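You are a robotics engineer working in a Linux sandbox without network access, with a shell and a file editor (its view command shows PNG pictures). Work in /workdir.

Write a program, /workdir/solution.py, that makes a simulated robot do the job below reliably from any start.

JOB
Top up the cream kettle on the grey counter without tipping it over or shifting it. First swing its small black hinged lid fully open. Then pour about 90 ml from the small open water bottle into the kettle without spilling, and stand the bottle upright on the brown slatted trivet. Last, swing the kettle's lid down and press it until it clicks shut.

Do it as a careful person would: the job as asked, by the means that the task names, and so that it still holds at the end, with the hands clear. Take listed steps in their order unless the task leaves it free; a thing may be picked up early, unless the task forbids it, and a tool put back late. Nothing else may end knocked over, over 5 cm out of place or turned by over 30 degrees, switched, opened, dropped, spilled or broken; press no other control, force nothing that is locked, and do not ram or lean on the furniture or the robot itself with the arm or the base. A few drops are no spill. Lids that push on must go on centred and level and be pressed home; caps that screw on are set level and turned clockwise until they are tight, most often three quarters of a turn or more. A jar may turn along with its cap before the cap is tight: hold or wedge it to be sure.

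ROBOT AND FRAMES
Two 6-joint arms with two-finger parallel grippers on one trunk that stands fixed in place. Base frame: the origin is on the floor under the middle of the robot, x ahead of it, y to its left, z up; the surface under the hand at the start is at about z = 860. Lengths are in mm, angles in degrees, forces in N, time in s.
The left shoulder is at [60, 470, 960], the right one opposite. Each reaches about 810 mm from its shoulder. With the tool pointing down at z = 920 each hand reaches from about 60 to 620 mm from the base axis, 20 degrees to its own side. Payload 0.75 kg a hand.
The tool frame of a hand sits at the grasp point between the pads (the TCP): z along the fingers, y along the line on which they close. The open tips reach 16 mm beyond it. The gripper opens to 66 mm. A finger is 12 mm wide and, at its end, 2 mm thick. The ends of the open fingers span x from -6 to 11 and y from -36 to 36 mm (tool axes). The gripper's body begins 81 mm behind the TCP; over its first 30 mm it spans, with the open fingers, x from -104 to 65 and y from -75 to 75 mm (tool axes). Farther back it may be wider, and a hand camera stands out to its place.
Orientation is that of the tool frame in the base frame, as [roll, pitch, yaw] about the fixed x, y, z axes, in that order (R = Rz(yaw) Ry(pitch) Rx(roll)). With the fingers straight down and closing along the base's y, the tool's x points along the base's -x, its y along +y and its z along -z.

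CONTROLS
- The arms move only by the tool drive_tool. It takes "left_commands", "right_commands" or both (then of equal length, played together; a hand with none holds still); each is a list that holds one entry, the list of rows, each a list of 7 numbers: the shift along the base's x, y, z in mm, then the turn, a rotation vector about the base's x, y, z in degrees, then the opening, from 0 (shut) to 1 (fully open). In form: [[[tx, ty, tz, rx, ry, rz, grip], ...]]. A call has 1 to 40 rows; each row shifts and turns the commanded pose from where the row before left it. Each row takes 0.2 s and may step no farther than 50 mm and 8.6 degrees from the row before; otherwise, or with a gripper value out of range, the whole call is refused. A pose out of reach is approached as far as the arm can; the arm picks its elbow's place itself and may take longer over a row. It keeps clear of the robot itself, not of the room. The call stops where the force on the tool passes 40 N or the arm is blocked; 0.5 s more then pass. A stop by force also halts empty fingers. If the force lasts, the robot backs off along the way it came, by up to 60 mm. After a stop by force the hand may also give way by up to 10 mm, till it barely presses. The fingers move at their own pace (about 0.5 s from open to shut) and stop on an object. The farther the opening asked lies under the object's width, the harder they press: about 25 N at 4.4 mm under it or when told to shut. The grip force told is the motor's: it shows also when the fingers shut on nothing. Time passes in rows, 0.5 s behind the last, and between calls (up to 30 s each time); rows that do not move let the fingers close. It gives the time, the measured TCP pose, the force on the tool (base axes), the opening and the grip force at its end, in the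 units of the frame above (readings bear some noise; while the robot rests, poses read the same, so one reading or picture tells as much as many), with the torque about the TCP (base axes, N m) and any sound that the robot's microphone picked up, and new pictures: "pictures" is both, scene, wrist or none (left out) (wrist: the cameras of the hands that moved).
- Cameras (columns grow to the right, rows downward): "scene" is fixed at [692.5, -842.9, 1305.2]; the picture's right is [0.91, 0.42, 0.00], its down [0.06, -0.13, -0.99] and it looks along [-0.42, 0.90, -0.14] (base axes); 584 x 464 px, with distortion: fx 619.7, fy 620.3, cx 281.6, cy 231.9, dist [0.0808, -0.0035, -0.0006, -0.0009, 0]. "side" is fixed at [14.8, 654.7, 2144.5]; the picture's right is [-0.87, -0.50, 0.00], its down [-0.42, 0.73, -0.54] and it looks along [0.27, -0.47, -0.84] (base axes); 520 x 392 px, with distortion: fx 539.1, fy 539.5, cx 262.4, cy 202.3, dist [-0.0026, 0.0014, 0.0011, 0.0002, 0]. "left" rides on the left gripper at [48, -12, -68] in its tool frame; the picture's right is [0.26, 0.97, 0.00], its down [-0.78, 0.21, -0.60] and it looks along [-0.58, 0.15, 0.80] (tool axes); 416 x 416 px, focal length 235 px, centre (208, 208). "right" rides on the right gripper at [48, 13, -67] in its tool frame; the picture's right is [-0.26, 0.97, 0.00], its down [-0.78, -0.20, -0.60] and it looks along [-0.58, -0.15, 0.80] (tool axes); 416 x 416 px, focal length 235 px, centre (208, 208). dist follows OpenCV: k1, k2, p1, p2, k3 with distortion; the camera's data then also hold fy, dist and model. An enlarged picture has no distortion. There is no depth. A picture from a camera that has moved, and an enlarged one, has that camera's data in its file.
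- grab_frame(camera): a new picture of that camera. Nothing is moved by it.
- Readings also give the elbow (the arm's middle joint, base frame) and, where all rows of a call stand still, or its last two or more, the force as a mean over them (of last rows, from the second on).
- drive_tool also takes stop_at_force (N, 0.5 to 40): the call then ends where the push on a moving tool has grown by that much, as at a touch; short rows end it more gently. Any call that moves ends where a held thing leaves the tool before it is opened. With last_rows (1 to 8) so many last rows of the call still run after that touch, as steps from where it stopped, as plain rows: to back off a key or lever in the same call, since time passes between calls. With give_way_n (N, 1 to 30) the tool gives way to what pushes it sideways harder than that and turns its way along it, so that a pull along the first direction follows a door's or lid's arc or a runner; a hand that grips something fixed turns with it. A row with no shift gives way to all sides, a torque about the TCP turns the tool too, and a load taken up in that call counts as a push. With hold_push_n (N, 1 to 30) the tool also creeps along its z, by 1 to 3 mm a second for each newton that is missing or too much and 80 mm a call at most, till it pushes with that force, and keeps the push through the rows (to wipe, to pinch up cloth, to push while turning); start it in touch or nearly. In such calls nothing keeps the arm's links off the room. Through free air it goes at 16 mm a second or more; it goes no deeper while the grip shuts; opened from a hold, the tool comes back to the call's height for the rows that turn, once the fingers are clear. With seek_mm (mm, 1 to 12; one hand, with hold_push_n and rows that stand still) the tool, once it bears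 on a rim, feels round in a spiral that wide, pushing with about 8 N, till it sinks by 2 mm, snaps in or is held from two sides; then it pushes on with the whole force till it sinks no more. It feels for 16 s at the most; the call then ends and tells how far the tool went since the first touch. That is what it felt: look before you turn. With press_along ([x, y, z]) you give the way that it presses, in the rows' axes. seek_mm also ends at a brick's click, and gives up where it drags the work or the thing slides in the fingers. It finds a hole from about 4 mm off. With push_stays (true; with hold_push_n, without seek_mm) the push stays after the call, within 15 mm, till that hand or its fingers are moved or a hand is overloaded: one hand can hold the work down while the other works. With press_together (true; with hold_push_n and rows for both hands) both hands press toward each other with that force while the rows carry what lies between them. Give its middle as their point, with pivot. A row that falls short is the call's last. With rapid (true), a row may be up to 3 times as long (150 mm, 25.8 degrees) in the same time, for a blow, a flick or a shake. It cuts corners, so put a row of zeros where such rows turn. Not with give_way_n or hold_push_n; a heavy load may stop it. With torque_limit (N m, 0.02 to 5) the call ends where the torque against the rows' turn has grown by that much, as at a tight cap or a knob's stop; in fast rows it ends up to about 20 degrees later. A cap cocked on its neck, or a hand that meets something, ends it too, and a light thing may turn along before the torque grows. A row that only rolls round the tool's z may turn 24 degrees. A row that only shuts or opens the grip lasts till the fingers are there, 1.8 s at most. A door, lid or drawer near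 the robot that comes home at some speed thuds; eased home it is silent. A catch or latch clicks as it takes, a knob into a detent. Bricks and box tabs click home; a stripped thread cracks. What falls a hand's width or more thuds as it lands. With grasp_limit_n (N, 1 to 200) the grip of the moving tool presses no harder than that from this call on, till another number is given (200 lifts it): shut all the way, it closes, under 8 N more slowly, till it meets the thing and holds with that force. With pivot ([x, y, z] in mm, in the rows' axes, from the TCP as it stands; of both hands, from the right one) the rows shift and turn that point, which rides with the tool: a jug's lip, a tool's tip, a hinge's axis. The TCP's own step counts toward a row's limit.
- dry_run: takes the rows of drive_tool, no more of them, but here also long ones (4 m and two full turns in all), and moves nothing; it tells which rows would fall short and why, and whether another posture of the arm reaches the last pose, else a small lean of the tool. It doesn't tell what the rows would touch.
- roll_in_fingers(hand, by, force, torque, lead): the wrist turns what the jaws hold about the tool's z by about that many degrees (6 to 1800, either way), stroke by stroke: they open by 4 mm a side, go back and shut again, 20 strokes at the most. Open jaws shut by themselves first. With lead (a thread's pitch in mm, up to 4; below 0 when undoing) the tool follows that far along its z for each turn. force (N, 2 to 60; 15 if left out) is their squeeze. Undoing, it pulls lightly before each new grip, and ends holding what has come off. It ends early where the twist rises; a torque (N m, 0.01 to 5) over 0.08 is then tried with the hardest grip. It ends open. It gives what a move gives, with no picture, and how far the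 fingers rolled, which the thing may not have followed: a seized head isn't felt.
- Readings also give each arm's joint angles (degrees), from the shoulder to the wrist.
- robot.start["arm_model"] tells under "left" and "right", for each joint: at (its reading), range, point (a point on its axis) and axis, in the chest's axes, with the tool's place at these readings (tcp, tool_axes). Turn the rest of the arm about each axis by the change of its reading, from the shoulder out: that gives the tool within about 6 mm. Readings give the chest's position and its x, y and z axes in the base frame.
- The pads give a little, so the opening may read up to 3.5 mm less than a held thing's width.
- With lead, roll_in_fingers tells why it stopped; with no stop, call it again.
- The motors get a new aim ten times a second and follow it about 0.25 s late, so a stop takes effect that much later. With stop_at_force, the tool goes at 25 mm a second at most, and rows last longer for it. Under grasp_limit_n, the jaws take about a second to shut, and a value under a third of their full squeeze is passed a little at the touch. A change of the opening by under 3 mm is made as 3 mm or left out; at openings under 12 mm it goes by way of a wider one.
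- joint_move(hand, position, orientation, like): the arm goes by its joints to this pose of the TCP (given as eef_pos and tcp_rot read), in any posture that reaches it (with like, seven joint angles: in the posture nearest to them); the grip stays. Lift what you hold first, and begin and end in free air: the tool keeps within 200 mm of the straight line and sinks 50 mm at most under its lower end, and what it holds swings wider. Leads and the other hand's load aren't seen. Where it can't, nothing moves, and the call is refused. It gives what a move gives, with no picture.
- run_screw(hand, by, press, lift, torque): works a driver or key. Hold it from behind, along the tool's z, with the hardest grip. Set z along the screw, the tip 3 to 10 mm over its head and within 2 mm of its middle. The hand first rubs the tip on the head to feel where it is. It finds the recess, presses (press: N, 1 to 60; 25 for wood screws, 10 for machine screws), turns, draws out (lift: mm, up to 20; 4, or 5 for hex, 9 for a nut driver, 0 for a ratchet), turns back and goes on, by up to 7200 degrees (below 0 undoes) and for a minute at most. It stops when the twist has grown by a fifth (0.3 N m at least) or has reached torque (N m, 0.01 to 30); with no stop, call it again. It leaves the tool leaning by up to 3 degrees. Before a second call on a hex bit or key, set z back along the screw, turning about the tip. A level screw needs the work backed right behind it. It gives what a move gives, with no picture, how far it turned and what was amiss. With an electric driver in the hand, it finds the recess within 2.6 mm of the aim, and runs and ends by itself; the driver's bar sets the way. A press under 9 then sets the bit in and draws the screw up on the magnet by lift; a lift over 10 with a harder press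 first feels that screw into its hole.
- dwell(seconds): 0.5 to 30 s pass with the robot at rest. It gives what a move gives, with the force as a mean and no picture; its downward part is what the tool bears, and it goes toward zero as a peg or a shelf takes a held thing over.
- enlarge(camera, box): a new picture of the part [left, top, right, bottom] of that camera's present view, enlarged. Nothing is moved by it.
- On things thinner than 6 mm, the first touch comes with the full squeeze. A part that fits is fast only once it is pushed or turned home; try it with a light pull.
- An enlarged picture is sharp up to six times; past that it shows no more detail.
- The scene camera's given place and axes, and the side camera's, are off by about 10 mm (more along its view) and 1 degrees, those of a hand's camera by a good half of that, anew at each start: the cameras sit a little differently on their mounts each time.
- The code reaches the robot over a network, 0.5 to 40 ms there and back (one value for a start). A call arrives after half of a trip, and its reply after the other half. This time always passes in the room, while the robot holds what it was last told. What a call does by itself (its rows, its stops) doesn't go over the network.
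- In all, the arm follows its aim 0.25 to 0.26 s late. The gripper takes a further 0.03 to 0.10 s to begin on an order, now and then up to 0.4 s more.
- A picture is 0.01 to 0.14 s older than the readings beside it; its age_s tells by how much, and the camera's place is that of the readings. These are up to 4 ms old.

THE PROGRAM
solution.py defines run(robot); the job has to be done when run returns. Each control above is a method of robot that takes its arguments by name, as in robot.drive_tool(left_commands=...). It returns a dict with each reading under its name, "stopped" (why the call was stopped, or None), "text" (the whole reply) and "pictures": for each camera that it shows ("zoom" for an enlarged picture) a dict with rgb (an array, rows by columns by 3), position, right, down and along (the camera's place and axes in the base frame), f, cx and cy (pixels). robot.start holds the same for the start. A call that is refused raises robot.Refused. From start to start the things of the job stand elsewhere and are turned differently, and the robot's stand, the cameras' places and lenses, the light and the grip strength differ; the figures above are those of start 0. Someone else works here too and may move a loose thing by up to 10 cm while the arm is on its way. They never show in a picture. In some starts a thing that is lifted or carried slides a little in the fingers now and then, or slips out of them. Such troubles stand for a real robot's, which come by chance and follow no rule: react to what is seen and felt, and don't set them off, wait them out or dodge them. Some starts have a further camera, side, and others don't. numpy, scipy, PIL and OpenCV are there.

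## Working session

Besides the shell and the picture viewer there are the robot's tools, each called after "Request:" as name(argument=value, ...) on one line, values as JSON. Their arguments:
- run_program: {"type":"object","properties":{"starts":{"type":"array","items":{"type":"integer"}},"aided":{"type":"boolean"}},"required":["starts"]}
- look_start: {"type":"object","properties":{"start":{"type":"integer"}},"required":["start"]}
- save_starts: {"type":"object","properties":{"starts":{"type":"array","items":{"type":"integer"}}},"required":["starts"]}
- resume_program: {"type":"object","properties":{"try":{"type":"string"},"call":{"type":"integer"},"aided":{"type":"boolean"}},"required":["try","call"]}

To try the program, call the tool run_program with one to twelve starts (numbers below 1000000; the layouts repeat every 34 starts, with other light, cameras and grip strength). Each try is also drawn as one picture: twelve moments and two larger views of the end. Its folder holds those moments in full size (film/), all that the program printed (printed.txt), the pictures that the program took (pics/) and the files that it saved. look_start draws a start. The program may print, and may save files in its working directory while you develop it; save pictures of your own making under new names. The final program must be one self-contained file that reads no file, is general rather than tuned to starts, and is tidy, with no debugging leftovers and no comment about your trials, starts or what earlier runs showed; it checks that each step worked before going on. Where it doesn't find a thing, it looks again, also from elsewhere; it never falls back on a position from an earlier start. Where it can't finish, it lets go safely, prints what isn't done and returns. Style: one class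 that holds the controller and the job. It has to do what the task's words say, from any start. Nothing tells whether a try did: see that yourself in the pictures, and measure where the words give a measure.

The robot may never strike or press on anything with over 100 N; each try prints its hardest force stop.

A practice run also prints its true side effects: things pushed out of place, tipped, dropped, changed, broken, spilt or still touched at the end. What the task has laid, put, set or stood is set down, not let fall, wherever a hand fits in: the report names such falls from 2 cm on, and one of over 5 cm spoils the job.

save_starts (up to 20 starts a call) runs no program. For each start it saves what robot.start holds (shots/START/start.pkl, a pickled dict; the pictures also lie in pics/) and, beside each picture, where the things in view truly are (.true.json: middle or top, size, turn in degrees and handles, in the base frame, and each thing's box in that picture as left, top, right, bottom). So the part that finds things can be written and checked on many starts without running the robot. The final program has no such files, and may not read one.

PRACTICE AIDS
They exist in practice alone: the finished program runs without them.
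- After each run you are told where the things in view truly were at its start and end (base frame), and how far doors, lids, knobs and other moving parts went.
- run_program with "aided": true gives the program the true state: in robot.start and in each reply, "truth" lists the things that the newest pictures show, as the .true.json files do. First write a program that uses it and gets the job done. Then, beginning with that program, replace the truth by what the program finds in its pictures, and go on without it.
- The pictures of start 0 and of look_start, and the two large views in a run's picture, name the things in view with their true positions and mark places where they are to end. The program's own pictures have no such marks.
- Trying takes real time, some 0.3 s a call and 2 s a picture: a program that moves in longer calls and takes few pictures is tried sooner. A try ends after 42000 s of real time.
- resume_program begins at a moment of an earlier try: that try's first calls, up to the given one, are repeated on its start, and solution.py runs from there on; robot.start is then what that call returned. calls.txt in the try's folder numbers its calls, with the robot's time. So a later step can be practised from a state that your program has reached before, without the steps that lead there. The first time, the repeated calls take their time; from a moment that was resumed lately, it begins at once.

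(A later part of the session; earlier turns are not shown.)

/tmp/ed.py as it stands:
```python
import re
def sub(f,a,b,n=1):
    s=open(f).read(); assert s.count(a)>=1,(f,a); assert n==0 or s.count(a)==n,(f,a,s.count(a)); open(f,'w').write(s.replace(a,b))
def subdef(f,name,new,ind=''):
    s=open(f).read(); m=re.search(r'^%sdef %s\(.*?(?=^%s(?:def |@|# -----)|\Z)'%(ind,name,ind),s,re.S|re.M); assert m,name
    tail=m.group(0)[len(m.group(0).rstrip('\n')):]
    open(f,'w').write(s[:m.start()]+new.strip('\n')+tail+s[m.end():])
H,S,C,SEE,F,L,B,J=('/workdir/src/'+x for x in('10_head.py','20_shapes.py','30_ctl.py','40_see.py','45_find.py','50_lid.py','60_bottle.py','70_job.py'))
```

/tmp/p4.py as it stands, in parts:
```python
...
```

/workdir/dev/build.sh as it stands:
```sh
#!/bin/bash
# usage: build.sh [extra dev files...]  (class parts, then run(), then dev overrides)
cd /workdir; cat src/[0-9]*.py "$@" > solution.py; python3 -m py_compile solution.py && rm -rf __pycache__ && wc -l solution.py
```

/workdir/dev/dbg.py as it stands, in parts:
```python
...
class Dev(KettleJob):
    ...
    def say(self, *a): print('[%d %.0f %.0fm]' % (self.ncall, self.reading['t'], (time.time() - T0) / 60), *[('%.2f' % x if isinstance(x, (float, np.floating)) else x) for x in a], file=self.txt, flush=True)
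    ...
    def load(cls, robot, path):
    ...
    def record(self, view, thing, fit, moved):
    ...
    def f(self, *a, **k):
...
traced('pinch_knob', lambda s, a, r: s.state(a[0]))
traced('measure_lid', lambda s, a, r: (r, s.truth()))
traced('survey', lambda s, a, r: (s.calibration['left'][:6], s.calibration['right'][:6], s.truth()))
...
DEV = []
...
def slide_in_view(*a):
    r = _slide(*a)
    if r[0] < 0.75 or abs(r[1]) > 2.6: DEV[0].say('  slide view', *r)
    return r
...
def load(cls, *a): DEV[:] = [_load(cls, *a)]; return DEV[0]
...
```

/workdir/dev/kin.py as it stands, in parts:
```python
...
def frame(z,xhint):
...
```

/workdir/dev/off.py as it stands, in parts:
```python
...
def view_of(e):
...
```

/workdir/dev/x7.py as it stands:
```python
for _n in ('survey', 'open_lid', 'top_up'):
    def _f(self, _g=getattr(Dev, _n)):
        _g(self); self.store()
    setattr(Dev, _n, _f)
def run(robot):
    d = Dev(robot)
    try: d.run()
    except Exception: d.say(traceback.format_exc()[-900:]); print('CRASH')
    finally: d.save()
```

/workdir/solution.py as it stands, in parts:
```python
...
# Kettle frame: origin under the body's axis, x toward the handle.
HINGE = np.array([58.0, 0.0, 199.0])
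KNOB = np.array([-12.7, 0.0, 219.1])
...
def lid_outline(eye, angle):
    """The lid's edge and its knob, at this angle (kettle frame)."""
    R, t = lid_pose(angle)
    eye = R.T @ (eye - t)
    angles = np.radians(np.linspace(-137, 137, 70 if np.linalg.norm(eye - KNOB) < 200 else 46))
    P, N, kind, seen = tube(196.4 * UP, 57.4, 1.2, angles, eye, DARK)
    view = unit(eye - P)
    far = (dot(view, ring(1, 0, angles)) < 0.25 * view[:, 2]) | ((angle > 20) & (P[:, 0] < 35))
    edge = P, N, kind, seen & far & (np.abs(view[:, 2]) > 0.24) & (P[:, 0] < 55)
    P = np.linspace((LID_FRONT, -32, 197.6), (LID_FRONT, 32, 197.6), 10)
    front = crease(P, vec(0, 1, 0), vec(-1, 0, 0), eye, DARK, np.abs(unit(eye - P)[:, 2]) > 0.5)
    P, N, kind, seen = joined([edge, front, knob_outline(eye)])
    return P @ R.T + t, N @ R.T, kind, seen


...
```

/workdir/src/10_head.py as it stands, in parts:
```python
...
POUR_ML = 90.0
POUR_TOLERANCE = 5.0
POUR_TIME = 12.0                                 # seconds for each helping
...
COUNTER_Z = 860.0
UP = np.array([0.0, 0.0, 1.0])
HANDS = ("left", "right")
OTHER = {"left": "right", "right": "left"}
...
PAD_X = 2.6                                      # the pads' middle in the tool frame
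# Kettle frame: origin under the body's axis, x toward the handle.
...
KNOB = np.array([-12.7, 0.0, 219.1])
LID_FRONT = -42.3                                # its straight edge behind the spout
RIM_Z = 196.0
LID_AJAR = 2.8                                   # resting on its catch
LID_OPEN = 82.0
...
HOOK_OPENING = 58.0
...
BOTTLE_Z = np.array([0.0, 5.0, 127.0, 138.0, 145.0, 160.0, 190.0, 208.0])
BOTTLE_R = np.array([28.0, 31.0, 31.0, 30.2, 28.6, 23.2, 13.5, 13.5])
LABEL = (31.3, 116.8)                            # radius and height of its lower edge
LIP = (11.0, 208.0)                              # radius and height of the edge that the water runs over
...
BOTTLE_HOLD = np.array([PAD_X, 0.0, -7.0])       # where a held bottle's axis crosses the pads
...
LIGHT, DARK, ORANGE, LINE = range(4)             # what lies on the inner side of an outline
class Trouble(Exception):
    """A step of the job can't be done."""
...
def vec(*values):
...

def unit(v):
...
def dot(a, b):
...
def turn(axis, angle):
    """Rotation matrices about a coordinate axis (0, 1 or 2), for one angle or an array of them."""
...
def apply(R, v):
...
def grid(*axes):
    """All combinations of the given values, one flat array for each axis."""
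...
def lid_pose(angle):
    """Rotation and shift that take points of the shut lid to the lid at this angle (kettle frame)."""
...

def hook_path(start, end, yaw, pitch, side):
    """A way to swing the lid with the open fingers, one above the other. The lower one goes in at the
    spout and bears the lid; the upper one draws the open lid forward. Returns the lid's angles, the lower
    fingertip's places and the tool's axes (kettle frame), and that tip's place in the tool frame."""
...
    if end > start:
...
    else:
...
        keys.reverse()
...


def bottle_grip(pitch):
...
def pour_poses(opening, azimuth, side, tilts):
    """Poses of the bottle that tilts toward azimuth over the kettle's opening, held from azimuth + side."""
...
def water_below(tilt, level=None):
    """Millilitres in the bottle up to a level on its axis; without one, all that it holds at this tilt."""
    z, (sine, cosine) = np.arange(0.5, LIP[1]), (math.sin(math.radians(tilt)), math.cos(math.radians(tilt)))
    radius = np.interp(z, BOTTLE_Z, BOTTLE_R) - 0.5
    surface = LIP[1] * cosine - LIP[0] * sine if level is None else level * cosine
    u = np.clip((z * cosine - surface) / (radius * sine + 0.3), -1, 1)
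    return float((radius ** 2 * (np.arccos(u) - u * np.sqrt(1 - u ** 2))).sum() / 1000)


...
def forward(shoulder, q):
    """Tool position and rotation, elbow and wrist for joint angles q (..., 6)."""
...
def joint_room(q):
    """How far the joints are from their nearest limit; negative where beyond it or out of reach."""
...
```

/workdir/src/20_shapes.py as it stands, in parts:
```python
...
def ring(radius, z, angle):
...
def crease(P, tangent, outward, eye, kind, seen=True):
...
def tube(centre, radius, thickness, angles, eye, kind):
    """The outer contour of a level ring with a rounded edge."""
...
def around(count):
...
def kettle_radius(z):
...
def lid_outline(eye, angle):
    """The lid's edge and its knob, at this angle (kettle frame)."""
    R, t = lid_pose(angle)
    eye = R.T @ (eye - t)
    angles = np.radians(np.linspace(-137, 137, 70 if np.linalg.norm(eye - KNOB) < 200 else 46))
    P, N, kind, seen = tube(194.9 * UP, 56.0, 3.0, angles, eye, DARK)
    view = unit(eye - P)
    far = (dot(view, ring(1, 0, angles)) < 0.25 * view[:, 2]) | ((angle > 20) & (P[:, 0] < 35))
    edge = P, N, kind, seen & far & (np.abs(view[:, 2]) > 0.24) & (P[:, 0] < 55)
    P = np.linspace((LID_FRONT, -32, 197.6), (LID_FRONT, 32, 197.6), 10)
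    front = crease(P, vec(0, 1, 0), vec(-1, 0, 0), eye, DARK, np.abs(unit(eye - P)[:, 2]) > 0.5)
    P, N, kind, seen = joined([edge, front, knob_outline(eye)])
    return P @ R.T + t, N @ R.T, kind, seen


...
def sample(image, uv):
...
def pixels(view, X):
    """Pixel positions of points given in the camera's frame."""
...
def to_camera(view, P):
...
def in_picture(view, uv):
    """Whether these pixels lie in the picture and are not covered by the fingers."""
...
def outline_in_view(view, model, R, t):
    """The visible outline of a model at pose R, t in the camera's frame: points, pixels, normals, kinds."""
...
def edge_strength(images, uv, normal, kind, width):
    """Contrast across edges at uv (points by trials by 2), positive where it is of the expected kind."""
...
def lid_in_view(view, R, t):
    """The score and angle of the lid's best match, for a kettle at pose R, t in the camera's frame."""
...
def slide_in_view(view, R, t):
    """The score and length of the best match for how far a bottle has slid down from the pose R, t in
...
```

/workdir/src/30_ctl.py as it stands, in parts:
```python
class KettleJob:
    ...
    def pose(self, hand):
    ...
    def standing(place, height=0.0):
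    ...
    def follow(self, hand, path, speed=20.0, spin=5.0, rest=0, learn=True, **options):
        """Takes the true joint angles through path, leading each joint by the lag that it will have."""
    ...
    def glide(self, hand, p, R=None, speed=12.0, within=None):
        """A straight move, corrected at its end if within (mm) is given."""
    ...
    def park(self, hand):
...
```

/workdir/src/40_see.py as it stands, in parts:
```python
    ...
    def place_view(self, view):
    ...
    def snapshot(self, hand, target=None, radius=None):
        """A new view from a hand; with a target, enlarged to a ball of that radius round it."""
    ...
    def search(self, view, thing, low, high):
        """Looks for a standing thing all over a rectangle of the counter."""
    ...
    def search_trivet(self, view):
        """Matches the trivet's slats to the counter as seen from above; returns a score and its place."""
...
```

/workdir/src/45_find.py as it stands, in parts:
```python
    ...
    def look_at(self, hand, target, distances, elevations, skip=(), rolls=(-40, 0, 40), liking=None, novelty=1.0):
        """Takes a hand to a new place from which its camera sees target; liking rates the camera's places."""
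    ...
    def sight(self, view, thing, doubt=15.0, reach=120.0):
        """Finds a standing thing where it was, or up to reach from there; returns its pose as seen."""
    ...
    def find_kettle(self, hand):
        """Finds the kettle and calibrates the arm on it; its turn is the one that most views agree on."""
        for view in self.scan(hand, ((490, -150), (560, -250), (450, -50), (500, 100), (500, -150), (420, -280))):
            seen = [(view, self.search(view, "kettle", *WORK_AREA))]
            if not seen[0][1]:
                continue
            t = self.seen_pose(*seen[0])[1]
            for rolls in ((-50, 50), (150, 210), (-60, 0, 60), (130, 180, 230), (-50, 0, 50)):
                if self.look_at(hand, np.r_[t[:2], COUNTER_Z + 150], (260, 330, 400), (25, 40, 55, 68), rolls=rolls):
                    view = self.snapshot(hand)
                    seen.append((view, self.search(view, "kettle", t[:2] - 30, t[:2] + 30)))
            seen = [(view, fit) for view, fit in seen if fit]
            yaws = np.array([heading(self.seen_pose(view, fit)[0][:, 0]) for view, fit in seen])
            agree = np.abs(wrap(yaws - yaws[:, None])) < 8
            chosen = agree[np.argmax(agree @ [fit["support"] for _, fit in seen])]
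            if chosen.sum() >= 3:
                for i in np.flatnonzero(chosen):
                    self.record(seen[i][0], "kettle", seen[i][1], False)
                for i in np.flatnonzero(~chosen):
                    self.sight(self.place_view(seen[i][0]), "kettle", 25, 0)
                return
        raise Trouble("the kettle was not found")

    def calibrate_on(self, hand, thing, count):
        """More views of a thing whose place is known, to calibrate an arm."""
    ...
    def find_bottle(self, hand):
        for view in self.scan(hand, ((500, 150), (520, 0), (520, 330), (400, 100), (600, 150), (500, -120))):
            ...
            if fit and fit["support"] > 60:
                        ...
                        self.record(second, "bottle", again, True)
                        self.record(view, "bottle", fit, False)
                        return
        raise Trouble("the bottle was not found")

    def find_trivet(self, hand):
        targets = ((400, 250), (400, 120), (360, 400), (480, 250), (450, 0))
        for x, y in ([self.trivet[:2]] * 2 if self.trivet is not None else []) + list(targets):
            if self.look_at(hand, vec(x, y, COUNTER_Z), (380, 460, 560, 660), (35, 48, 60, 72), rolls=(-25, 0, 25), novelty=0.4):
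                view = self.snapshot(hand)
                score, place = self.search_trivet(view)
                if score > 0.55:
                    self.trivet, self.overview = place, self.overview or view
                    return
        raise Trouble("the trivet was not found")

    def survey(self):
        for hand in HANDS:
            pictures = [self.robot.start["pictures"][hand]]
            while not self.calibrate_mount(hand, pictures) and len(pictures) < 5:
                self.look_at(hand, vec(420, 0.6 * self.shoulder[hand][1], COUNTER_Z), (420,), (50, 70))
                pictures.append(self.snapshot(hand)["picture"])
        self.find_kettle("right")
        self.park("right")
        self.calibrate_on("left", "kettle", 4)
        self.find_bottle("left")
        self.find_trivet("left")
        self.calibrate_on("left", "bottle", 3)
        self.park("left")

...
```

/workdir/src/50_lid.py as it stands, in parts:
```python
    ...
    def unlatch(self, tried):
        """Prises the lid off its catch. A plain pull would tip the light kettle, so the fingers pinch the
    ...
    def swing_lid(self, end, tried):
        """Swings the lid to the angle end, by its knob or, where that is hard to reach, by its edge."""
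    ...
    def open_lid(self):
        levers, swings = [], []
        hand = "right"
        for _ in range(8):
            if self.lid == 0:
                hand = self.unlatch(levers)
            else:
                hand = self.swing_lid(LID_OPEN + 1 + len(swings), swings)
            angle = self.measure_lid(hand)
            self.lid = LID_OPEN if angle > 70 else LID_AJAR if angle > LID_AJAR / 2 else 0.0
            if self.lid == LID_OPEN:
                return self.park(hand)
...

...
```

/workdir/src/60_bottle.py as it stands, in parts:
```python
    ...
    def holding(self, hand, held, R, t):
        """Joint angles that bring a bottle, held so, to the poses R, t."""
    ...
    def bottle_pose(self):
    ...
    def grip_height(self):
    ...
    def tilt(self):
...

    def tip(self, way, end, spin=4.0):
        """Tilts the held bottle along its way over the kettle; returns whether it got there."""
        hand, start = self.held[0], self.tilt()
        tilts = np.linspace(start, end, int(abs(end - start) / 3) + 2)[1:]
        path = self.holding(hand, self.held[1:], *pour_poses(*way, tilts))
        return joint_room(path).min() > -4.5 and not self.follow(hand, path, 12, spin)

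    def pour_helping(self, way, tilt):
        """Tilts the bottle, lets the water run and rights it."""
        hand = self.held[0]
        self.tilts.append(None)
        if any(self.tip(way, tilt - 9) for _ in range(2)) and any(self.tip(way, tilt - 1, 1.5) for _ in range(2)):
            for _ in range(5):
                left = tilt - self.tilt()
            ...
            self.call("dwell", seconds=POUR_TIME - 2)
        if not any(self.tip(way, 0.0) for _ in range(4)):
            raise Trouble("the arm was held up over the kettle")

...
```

```bash
cd /workdir; free -g | head -2; python3 - <<'E'
exec(open('/tmp/ed.py').read())
sub(H,"HINGE = np.array([58.0, 0.0, 199.0])","HINGE = np.array([61.8, 0.0, 195.3])")
sub(S,"tube(196.4 * UP, 57.4, 1.2, angles, eye, DARK)","tube(194.9 * UP, 56.0, 3.0, angles, eye, DARK)")
subdef(H,'hook_path','''
def hook_path(start, end, yaw, pitch, side):
    """A way to swing the lid with the open fingers, one above the other. The lower one goes in at the
    spout and bears the lid; the upper one draws the open lid forward. Returns the lid's angles, the lower
    fingertip's places and the tool's axes (kettle frame), and that tip's place in the tool frame."""
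    # The lid's angle, the tip's place behind the lid's front edge and above the rim of the shut lid, the tool's pitch.
    keys = [(LID_AJAR, -10, 17, 38), (LID_AJAR, -7, -4, 38), (LID_AJAR, 9, -8, 38), (25, 12, 0, 32)]
    if end > start:
        keys += [(55, 20, 0, pitch - 6), (end - 2.5 - 4 * math.sin(math.radians(abs(yaw))), 28, 0, pitch - 15)]
    else:
        depth = 12 + HOOK_OPENING * math.sin(math.radians(start - pitch))
        keys += [(38, 32, 0, 26), (start - 33, depth - 3, -5, pitch - 13), (start, depth, -5, pitch), (start, depth - 14, -5, pitch)]
        keys.reverse()
    angles, depths, heights, pitches = np.vstack([keys[:1]] + [np.linspace(a, b, 6)[1:] for a, b in zip(keys, keys[1:])]).T
    R, t = lid_pose(angles)
    tips = apply(R, np.c_[LID_FRONT + depths, 0 * depths, RIM_Z + heights]) + t
    return angles, tips, turn(2, yaw) @ turn(1, 90.0 + pitches) @ turn(2, 90.0 * side), vec(PAD_X, -side * HOOK_OPENING / 2, 16.7)
''')
E
cat > /tmp/l2.py <<'E'
exec(open('/workdir/dev/off.py').read())
out=pickle.load(open('/tmp/lidviews.pkl','rb'))
def dark(v,R,t,angle):
    x,y=grid(np.arange(-36,30,6),np.arange(-42,43,6)); k=np.hypot(x,y)<48
    P=np.vstack([np.c_[x[k],y[k],0*x[k]+198]]); Rl,tl=lid_pose(angle); uv=pixels(v,(P@Rl.T+tl)@R.T+t); ok=in_picture(v,uv)
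    a=around(24); B=ring(kettle_radius(150),150,a); eye=-R.T@t; B=B[dot(ring(1,0,a),unit(eye-B))>.3]
    body=np.median(sample(v['images'][0],pixels(v,B@R.T+t)))
    g=sample(v['images'][0],uv[ok])/body
    return ok.mean(),(g<.55).mean() if ok.any() else -1
for op in (1,0):
  for e,R,t in out:
    L=e['T']['kettle lid']['now']
    if (L>70)!=op: continue
    v=view_of(e); s=lid_in_view(v,R,t); print('%s %.0f>%.1f(%.2f) %.1f/%.2f'%(e['run'][-2:],L,s[1],s[0],*dark(v,R,t,82)),end=' | ')
  print('\n')
E
python3 /tmp/l2.py
```

```text
               total        used        free      shared  buff/cache   available
Mem:               3           0           3           0           0           3
39 82>82.0(0.76) 0.6/1.00 | 39 82>82.0(1.00) 1.0/1.00 | 57 82>84.0(0.33) 1.0/1.00 | 57 82>82.0(0.71) 1.0/1.00 | 57 82>82.0(0.78) 1.0/1.00 | 57 82>82.0(0.70) 1.0/1.00 | 57 82>83.0(0.93) 1.0/1.00 | 81 82>82.0(0.91) 1.0/1.00 | 36 82>83.0(0.78) 1.0/1.00 | 36 82>82.0(0.75) 1.0/1.00 | 36 82>83.0(0.36) 1.0/1.00 | 36 82>83.0(0.74) 1.0/1.00 | 36 82>80.0(0.51) 1.0/1.00 | 39 82>82.0(0.85) 1.0/1.00 | 39 82>83.0(0.90) 1.0/1.00 | 42 82>82.0(0.50) 1.0/1.00 | 42 82>81.0(0.81) 1.0/1.00 | 45 82>82.0(0.97) 0.8/1.00 | 47 82>82.0(0.83) 1.0/1.00 | 47 82>81.0(0.86) 1.0/0.03 | 52 82>83.0(0.97) 1.0/1.00 | 54 82>82.0(0.72) 0.9/0.93 | 54 82>82.0(0.99) 1.0/1.00 | 57 82>83.0(0.35) 1.0/1.00 | 57 82>81.0(0.70) 1.0/1.00 | 57 82>82.0(0.77) 1.0/1.00 | 57 82>81.0(0.67) 1.0/1.00 | 57 82>82.0(0.81) 1.0/1.00 | 64 82>83.0(0.99) 0.8/1.00 | 

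39 3>2.2(0.84) 1.0/0.39 | 39 3>2.5(0.92) 0.9/0.06 | 39 -0>0.0(0.92) 1.0/0.32 | 45 3>2.5(0.75) 1.0/0.53 | 45 3>1.5(0.73) 0.9/0.13 | 45 3>2.0(0.58) 0.7/0.00 | 45 3>3.5(0.91) 1.0/0.11 | 52 3>1.8(0.87) 0.9/0.13 | 52 3>2.0(0.58) 1.0/0.00 | 52 3>2.0(0.85) 1.0/0.14 | 52 3>1.8(0.64) 0.7/0.00 | 52 3>2.5(0.66) 1.0/0.03 | 52 3>3.2(0.67) 1.0/0.00 | 52 3>2.8(0.66) 1.0/0.30 | 52 3>3.2(0.59) 1.0/0.00 | 52 3>4.0(0.83) 1.0/0.09 | 52 3>4.2(0.77) 1.0/0.03 | 52 3>2.8(0.41) 1.0/0.00 | 52 3>2.8(0.70) 1.0/0.00 | 52 3>3.0(0.95) 1.0/0.41 | 54 3>2.5(0.88) 0.6/0.15 | 57 3>2.8(0.88) 1.0/0.91 | 57 -0>-1.0(0.74) 1.0/0.46 | 64 3>2.8(0.78) 0.8/0.16 | 64 3>2.2(0.70) 1.0/0.15 | 64 3>2.8(0.91) 0.9/0.00 | 81 3>2.2(0.68) 1.0/0.42 | 81 -0>-0.5(0.72) 1.0/0.35 | 36 3>2.8(0.81) 1.0/0.11 | 36 -0>1.0(0.86) 1.0/0.01 | 36 -0>0.0(0.85) 1.0/0.25 | 39 3>2.5(0.78) 1.0/0.19 | 39 3>3.2(0.91) 0.9/0.00 | 39 -0>-0.8(0.91) 0.8/0.28 | 42 3>2.5(0.91) 0.8/0.19 | 45 3>2.2(0.69) 1.0/0.10 | 45 3>2.2(0.77) 1.0/0.17 | 45 -0>-1.2(0.95) 0.7/0.00 | 47 3>2.0(0.72) 1.0/0.43 | 47 -0>-1.2(0.73) 1.0/0.45 | 52 3>2.0(0.85) 1.0/0.17 | 52 3>2.0(0.67) 1.0/0.61 | 52 3>1.8(0.85) 1.0/0.10 | 52 3>3.5(0.64) 1.0/0.00 | 52 3>2.0(0.67) 0.8/0.00 | 52 -0>-0.2(0.55) 1.0/0.06 | 52 -0>0.0(0.78) 1.0/0.47 | 54 3>2.8(0.87) 0.7/0.17 | 54 3>2.2(0.91) 0.8/0.00 | 54 -0>-1.0(0.91) 1.0/0.00 | 57 3>2.5(0.88) 1.0/0.88 | 57 -0>-0.8(0.62) 1.0/0.70 | 64 3>1.8(0.80) 1.0/0.46 | 64 3>1.8(0.68) 1.0/0.13 | 64 3>1.5(0.62) 1.0/0.12 | 64 3>2.8(0.71) 1.0/0.17 | 64 3>2.8(0.78) 1.0/0.18 | 64 -0>-0.8(0.94) 1.0/0.07 | 
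```

```bash
cd /workdir; grep -c MOVED runs/02[2-5]*/dev.txt | tr '\n' ' ' | sed 's/runs.//g; s/.dev.txt//g'; cat > /tmp/s1.py <<'E'
exec(open('/workdir/dev/off.py').read())
ims=[]
for run in sys.argv[1:]:
  print('\n',run)
  for e in pickle.load(open(f'runs/{run}/log.pkl','rb')):
    if e['held'] and e['tag']=='check_hold':
        h,R,t=e['held']; p,A=e['poses'][h]; c=A@(t+104*R[:,2])+p; T=e['T']['small water bottle']; v=view_of(e); ax,eye=e['mount']
        s=slide_in_view(v,ax.T@R,ax.T@(t-eye))
        print(e['n'],h[0],'gh %.0f'%((BOTTLE_HOLD-t)@R[:,2]),'dz %.0f'%(T['centre'][2]-c[2]),'z %.0f'%(T['centre'][2]-964),'tilt',T['tilt'],'op',e['op'],'%.2f/%.0f'%s,end=' | ')
        if run.endswith('39') and e['n'] in(134,137,139): ims.append(cv2.resize(np.clip(v['rgb'][...,::-1]*1.2,0,255).astype(np.uint8),(330,330)))
if ims: cv2.imwrite('/tmp/o.png',np.hstack(ims))
E
python3 /tmp/s1.py 025_start39 025_start64
```

```text
022_start34:1 022_start36:1 023_start36:1 023_start42:1 023_start47:1 024_start37:0 024_start39:2 024_start45:4 024_start52:2 024_start54:1 024_start57:1 024_start64:3 024_start81:1 025_start36:1 025_start37:1 025_start39:1 025_start42:1 025_start45:1 025_start47:1 025_start52:1 025_start54:1 025_start57:1 025_start64:1 
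 025_start39
134 r gh 96 dz -29 z 10 tilt 5 op 52.6 0.90/26 | 137 r gh 122 dz -21 z 13 tilt 5 op 52.4 0.59/19 | 139 r gh 122 dz -21 z 3 tilt 6 op 52.2 0.59/19 | 171 r gh 95 dz -1 z 35 tilt 0 op 53.6 0.81/-0 | 173 r gh 95 dz -1 z 91 tilt 0 op 53.6 0.73/0 | 175 r gh 95 dz -0 z 145 tilt 0 op 53.6 0.81/-0 | 181 r gh 95 dz -1 z 144 tilt 1 op 53.6 0.81/-0 | 187 r gh 95 dz -1 z 148 tilt 0 op 53.6 0.79/-0 | 199 r gh 95 dz -2 z 145 tilt 0 op 53.6 0.82/-0 | 209 r gh 95 dz -2 z 141 tilt 1 op 53.6 0.81/-0 | 216 r gh 95 dz -1 z 148 tilt 0 op 53.6 0.75/-0 | 227 r gh 95 dz -1 z 94 tilt 0 op 53.6 0.74/1 | 229 r gh 95 dz -1 z 32 tilt 0 op 53.6 0.82/0 | 231 r gh 95 dz -1 z 21 tilt 1 op 53.6 0.84/0 | 272 l gh 96 dz -0 z 40 tilt 0 op 53.0 0.98/-0 | 274 l gh 96 dz -1 z 42 tilt 0 op 53.0 0.94/-0 | 276 l gh 96 dz -2 z 41 tilt 0 op 53.0 0.99/-0 | 281 l gh 96 dz -1 z 42 tilt 1 op 53.0 0.99/-1 | 283 l gh 96 dz -1 z 29 tilt 0 op 53.0 0.97/-0 | 
 025_start64
135 r gh 96 dz 1 z 36 tilt 0 op 53.4 0.90/-0 | 137 r gh 96 dz 0 z 91 tilt 0 op 53.4 0.86/0 | 139 r gh 96 dz -1 z 146 tilt 2 op 52.3 0.78/-3 | 145 r gh 96 dz -0 z 146 tilt 2 op 52.3 0.79/-3 | 151 r gh 96 dz -1 z 149 tilt 2 op 52.3 0.73/-3 | 161 r gh 96 dz -1 z 145 tilt 2 op 52.3 0.74/-4 | 170 r gh 96 dz -0 z 142 tilt 2 op 52.3 0.75/-3 | 177 r gh 96 dz -2 z 147 tilt 5 op 51.0 0.63/-6 | 186 r gh 96 dz -1 z 92 tilt 4 op 50.9 0.69/-6 | 188 r gh 96 dz -1 z 34 tilt 4 op 50.9 0.74/-6 | 190 r gh 96 dz -1 z 20 tilt 4 op 50.9 0.69/-6 | 224 l gh 95 dz 0 z 40 tilt 0 op 52.6 0.96/0 | 226 l gh 95 dz -1 z 41 tilt 0 op 52.6 0.90/0 | 228 l gh 95 dz -2 z 41 tilt 0 op 52.6 0.85/0 | 233 l gh 95 dz -2 z 43 tilt 0 op 52.6 0.86/0 | 235 l gh 95 dz -2 z 27 tilt 0 op 52.6 0.87/0 | 
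```

View /tmp/o.png

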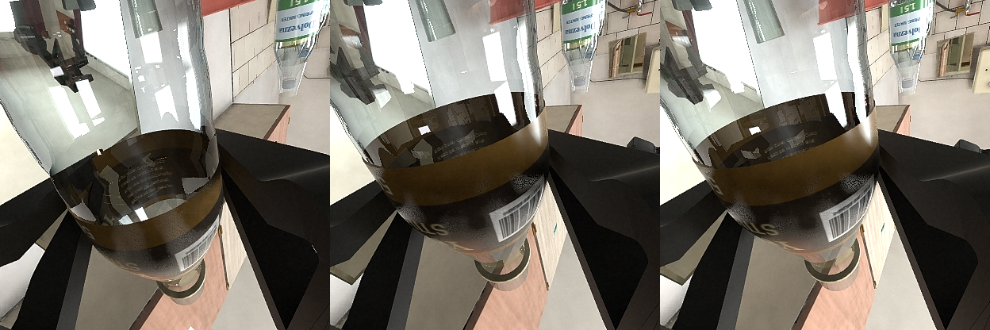

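```bash
cd /workdir; cat > /tmp/s2.py <<'E'
exec(open('/workdir/dev/off.py').read())
def prof(view,R,t):
    def far_edge(eye):
        P = ring(*LABEL, around(60))
        return crease(P, ring(1, 0, around(60) + np.pi / 2), -UP, eye, DARK, dot(ring(1, 0, around(60)), unit(eye - P)) < -0.25)
    images, r = {DARK: -np.log(view["images"][LIGHT] + 8)}, []
    S=np.arange(-10, 62, 0.5)
    for slide in S:
        X, uv, normal, kind = outline_in_view(view, far_edge, R, t - slide * R[:, 2])
        st = edge_strength(images, uv[:, None], normal, kind, 3.0) if len(X) else np.zeros(1)
        r.append(np.tanh(st / 0.4).sum() / max(len(X), 12))
    return S,np.array(r)
for f in sorted(glob.glob('runs/025*/log.pkl')):
  A=[]
  for e in pickle.load(open(f,'rb')):
    if e['held'] and e['tag']=='check_hold':
        h,R,t=e['held']; p,Ax=e['poses'][h]; c=Ax@(t+104*R[:,2])+p; T=e['T']['small water bottle']; v=view_of(e); ax,eye=e['mount']
        S,r=prof(v,ax.T@R,ax.T@(t-eye)); dz=c[2]-T['centre'][2]
        if dz>5: print('  slid %.0f: still %.2f moved %.2f at %.0f'%(dz,r[S<3.5].max(),r[S>=3.5].max(),S[r.argmax()]))
        else: A.append((r[S<3.5].max(),r[S>=6].max()))
  A=np.array(A); print(f[5:16],len(A),'still min %.2f  rival max %.2f  margin min %.2f'%(A[:,0].min(),A[:,1].max(),(A[:,0]-A[:,1]).min()))
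E
python3 /tmp/s2.py
```

```text
  slid 17: still 0.52 moved 0.96 at 18
025_start36 27 still min 0.71  rival max 0.47  margin min 0.24
  slid 29: still 0.07 moved 0.90 at 26
  slid 21: still 0.29 moved 0.59 at 19
  slid 21: still 0.29 moved 0.59 at 19
025_start39 16 still min 0.73  rival max 0.67  margin min 0.27
025_start42 15 still min 0.90  rival max 0.42  margin min 0.51
025_start45 16 still min 0.86  rival max 0.54  margin min 0.37
025_start47 11 still min 0.84  rival max 0.43  margin min 0.40
025_start52 13 still min 0.69  rival max 0.60  margin min 0.17
025_start54 15 still min 0.78  rival max 0.49  margin min 0.35
025_start57 12 still min 0.76  rival max 0.60  margin min 0.16
025_start64 16 still min 0.63  rival max 0.59  margin min 0.26
```

```bash
cd /workdir; python3 - <<'E'
exec(open('/tmp/ed.py').read())
I='    '
sub(H,"POUR_TOLERANCE = 5.0","POUR_TOLERANCE = 4.0")
sub(H,"radius = np.interp(z, BOTTLE_Z, BOTTLE_R) - 0.5","radius = np.interp(z, BOTTLE_Z, BOTTLE_R) - BOTTLE_WALL")
sub(H,"LABEL = (31.3","BOTTLE_WALL = 0.75\nLABEL = (31.3")
subdef(B,'check_hold','''
    def slide(self):
        """How far the bottle has slid along its axis since the hold was last noted."""
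        hand, R, t = self.held
        width = self.reading[hand + "_opening"]
        if width < 46:
            return np.interp(-width / 2 - 2, -BOTTLE_R[2:-1], BOTTLE_Z[2:-1]) - self.grip_height()
        axes, eye = self.mount[hand]
        score, slide = slide_in_view(self.snapshot(hand), axes.T @ R, axes.T @ (t - eye))
        return slide if score > 0.45 else 0.0

    def check_hold(self):
        """Looks whether the upright bottle has slid in the fingers, and if so raises it again by as much."""
        first = self.grip_height()
        for _ in range(3):
            (hand, R, t), slide = self.held, self.slide()
            if slide < 3.5:
                break
            self.held = (hand, R, t - slide * R[:, 2])
            if self.bottle_pose()[1][2] < COUNTER_Z + 2:
                raise Slipped
            self.glide(hand, self.pose(hand)[0] + slide * UP, speed=8)
        return self.grip_height() > first
''',I)
sub(B,'''        if any(self.tip(way, tilt - 9) for _ in range(2)) and any(self.tip(way, tilt - 1, 1.5) for _ in range(2)):
''','''        if self.tip(way, tilt - 28) and self.slide() < 12 and self.tip(way, tilt - 9) and self.tip(way, tilt - 1, 1.5):
''')
sub(B,'''        if not any(self.tip(way, 0.0) for _ in range(4)):''','''        if not any(self.tip(way, 0.0) for _ in range(2)):''')
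subdef(B,'tip','''
    def tip(self, way, end, spin=4.0):
        """Tilts the held bottle along its way over the kettle; returns whether it got there."""
        for _ in range(2):
            hand, start = self.held[0], self.tilt()
            tilts = np.linspace(start, end, int(abs(end - start) / 3) + 2)[1:]
            path = self.holding(hand, self.held[1:], *pour_poses(*way, tilts))
            if joint_room(path).min() > -4.5 and not self.follow(hand, path, 12, spin):
                return True
        return False
''',I)
subdef(F,'find_trivet','''
    def find_trivet(self, hand):
        """Looks for the trivet, first where it was. There a weaker match will do, as the bottle may hide a part."""
        known = [] if self.trivet is None else [self.trivet[:2]]
        for x, y in known * 2 + [(400, 250), (400, 120), (360, 400), (480, 250), (450, 0)]:
            if self.look_at(hand, vec(x, y, COUNTER_Z), (380, 460, 560, 660), (35, 48, 60, 72), rolls=(-25, 0, 25), novelty=0.4):
                view = self.snapshot(hand)
                score, place = self.search_trivet(view)
                if score > 0.55 or score > 0.42 and any(np.linalg.norm(place[:2] - old) < 15 for old in known):
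                    self.trivet, self.overview = place, self.overview or view
                    return True
        return False

    def find(self, thing, search, hands):
        """Searches with one hand, then with the other; returns the one that found the thing."""
        for hand in hands:
            self.park(OTHER[hand])
            if search(hand):
                return hand
        raise Trouble(f"the {thing} was not found")
''',I)
sub(F,'''                    self.sight(self.place_view(seen[i][0]), "kettle", 25, 0)
                return
        raise Trouble("the kettle was not found")''','''                    self.sight(self.place_view(seen[i][0]), "kettle", 25, 0)
                return True
        return False''')
sub(F,'''                        self.record(view, "bottle", fit, False)
                        return
        raise Trouble("the bottle was not found")''','''                        self.record(view, "bottle", fit, False)
                        return True
        return False''')
sub(F,'''        self.find_kettle("right")
        self.park("right")
        self.calibrate_on("left", "kettle", 4)
        self.find_bottle("left")
        self.find_trivet("left")
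        self.calibrate_on("left", "bottle", 3)
''','''        hand = self.find("kettle", self.find_kettle, ("right", "left"))
        self.park(hand)
        self.calibrate_on(OTHER[hand], "kettle", 4)
        self.find("bottle", self.find_bottle, HANDS)
        self.find("trivet", self.find_trivet, HANDS)
        self.park("right")
        self.calibrate_on("left", "bottle", 3)
''')
subdef(L,'measure_lid','''
    def measure_lid(self, hand, expected):
        """Reads the lid's angle from enlarged pictures taken from beside the hinge's axis. It takes more
        of them while the reading is weak, unexpected or halfway between shut and ajar."""
        self.lid, readings = None, []
        for attempt in range(5):
            R, t = self.standing(self.kettle)
            if self.look_at(hand, t + 190 * UP, (280, 350, 430), (14, 20), ("kettle",), novelty=0.2 + 0.3 * attempt,
                            liking=lambda eye: 30 * np.abs(unit(eye - t) @ R[:, 1]) - 10 * unit(eye - t) @ R[:, 0]):
                view = self.snapshot(hand, t + 140 * UP, 190)
                seen = self.sight(view, "kettle")
                if seen:
                    score, angle = lid_in_view(view, view["axes"].T @ seen[0], to_camera(view, seen[1]))
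                    backed = any(abs(angle - other) < 10 for other in [expected] + [a for s, a in readings if s > 0.5])
                    readings.append((score, angle))
                    if score > 0.6 and backed and abs(angle - LID_AJAR / 2) > 0.7:
                        break
        scores, angles = np.reshape(readings, (-1, 2)).T
        if scores.max(initial=0) < 0.25:
            raise Trouble("the lid can't be made out")
        alike = np.abs(angles - angles[:, None]) < 15
        chosen = alike[np.argmax(alike @ scores ** 2)]
        return np.average(angles[chosen], weights=scores[chosen] ** 2)
''',I)
sub(L,'''            if self.lid == 0:
                hand = self.unlatch(levers)
            else:
                hand = self.swing_lid(LID_OPEN + 1 + len(swings), swings)
            angle = self.measure_lid(hand)
''','''            if self.lid == 0:
                hand = self.unlatch(levers)
                angle = self.measure_lid(hand, LID_AJAR)
            else:
                hand = self.swing_lid(LID_OPEN + 1 + len(swings), swings)
                angle = self.measure_lid(hand, LID_OPEN)
''')
sub(L,'''        hand = "right"
        for _ in range(8):''','''        for _ in range(8):''')
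sub(L,"angle = self.measure_lid(hand)\n","angle = self.measure_lid(hand, 0.0)\n")
sub('/workdir/dev/dbg.py',"if r[0] < 0.75 or abs(r[1]) > 2.6: DEV[0].say('  slide view', *r)","if r[0] < 0.6 or r[1] > 2.6 or r[1] < -7 or DEV[0].tilt() > 30: DEV[0].say('  slide view', *r, 'at tilt %.0f' % DEV[0].tilt())")
E
dev/build.sh dev/dbg.py dev/x7.py; timeout 550 python3 /tmp/p4.py 2>&1 | cut -c1-130
```

```text
2020 solution.py
0 r 15 75 | l12 r33 | l12 r46 | r-4 ;; 1 r -125 75 | r7 -- | r1 -- | r-4
2 r -45 75 | r-0 -- | r0 r131 | r-4 ;; 3 r 135 45 | r9 -- | r2 -- | r-4
4 r -120 75 | r1 -- | r1 -- | r-4 ;; 5 r 5 75 | -- r35 | -- r40 | r-4
6 r 130 75 | r1 -- | r1 -- | r-4 ;; 7 r -15 75 | r7 r34 | r8 r36 | r-4
8 r -10 75 | l12 r50 | l14 r102 | r-0 ;; 9 r 30 75 | r-1 r84 | r-1 r76 | r-4
10 r -20 75 | r11 r55 | r11 r58 | r-4 ;; 11 r 0 75 | -- r34 | -- r37 | r-4
12 r -125 75 | r8 -- | r8 -- | r-0 ;; 13 r -125 75 | r1 -- | r1 -- | r-4
14 r -125 75 | r2 -- | r1 -- | r-4 ;; 15 l 15 75 | r2 l81 | r3 -- | r-3
16 r -125 75 | r10 -- | r10 -- | r3 ;; 17 l -20 75 | r20 l58 | r20 r101 | r-0
18 r -35 75 | l94 r97 | l71 -- | r5 ;; 19 r -125 75 | r1 -- | r2 -- | r-4
20 r -5 75 | -- r46 | -- r90 | r-0 ;; 21 r 130 75 | r5 -- | r1 -- | r-4
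22 l 45 75 | r1 l62 | r1 l126 | r-4 ;; 23 l 125 75 | l9 -- | l9 -- | l4
24 l 10 75 | r1 l52 | r1 l117 | r-4 ;; 25 r -20 75 | r17 r52 | r17 r58 | r-4
26 r 130 75 | r17 -- | r10 -- | r3 ;; 27 r -125 75 | r9 -- | r9 -- | r3
28 l 35 75 | r12 l82 | r10 l130 | r2 ;; 29 r -45 75 | r11 -- | r12 -- | r1
30 r 10 75 | -- r34 | -- r40 | r-4 ;; 31 r -15 75 | r-1 r58 | r1 r52 | r-4
32 r -5 75 | l3 r35 | l7 r50 | r-4 ;; 33 r -15 75 | l22 r55 | l33 r113 | r1
1.904541015625
```

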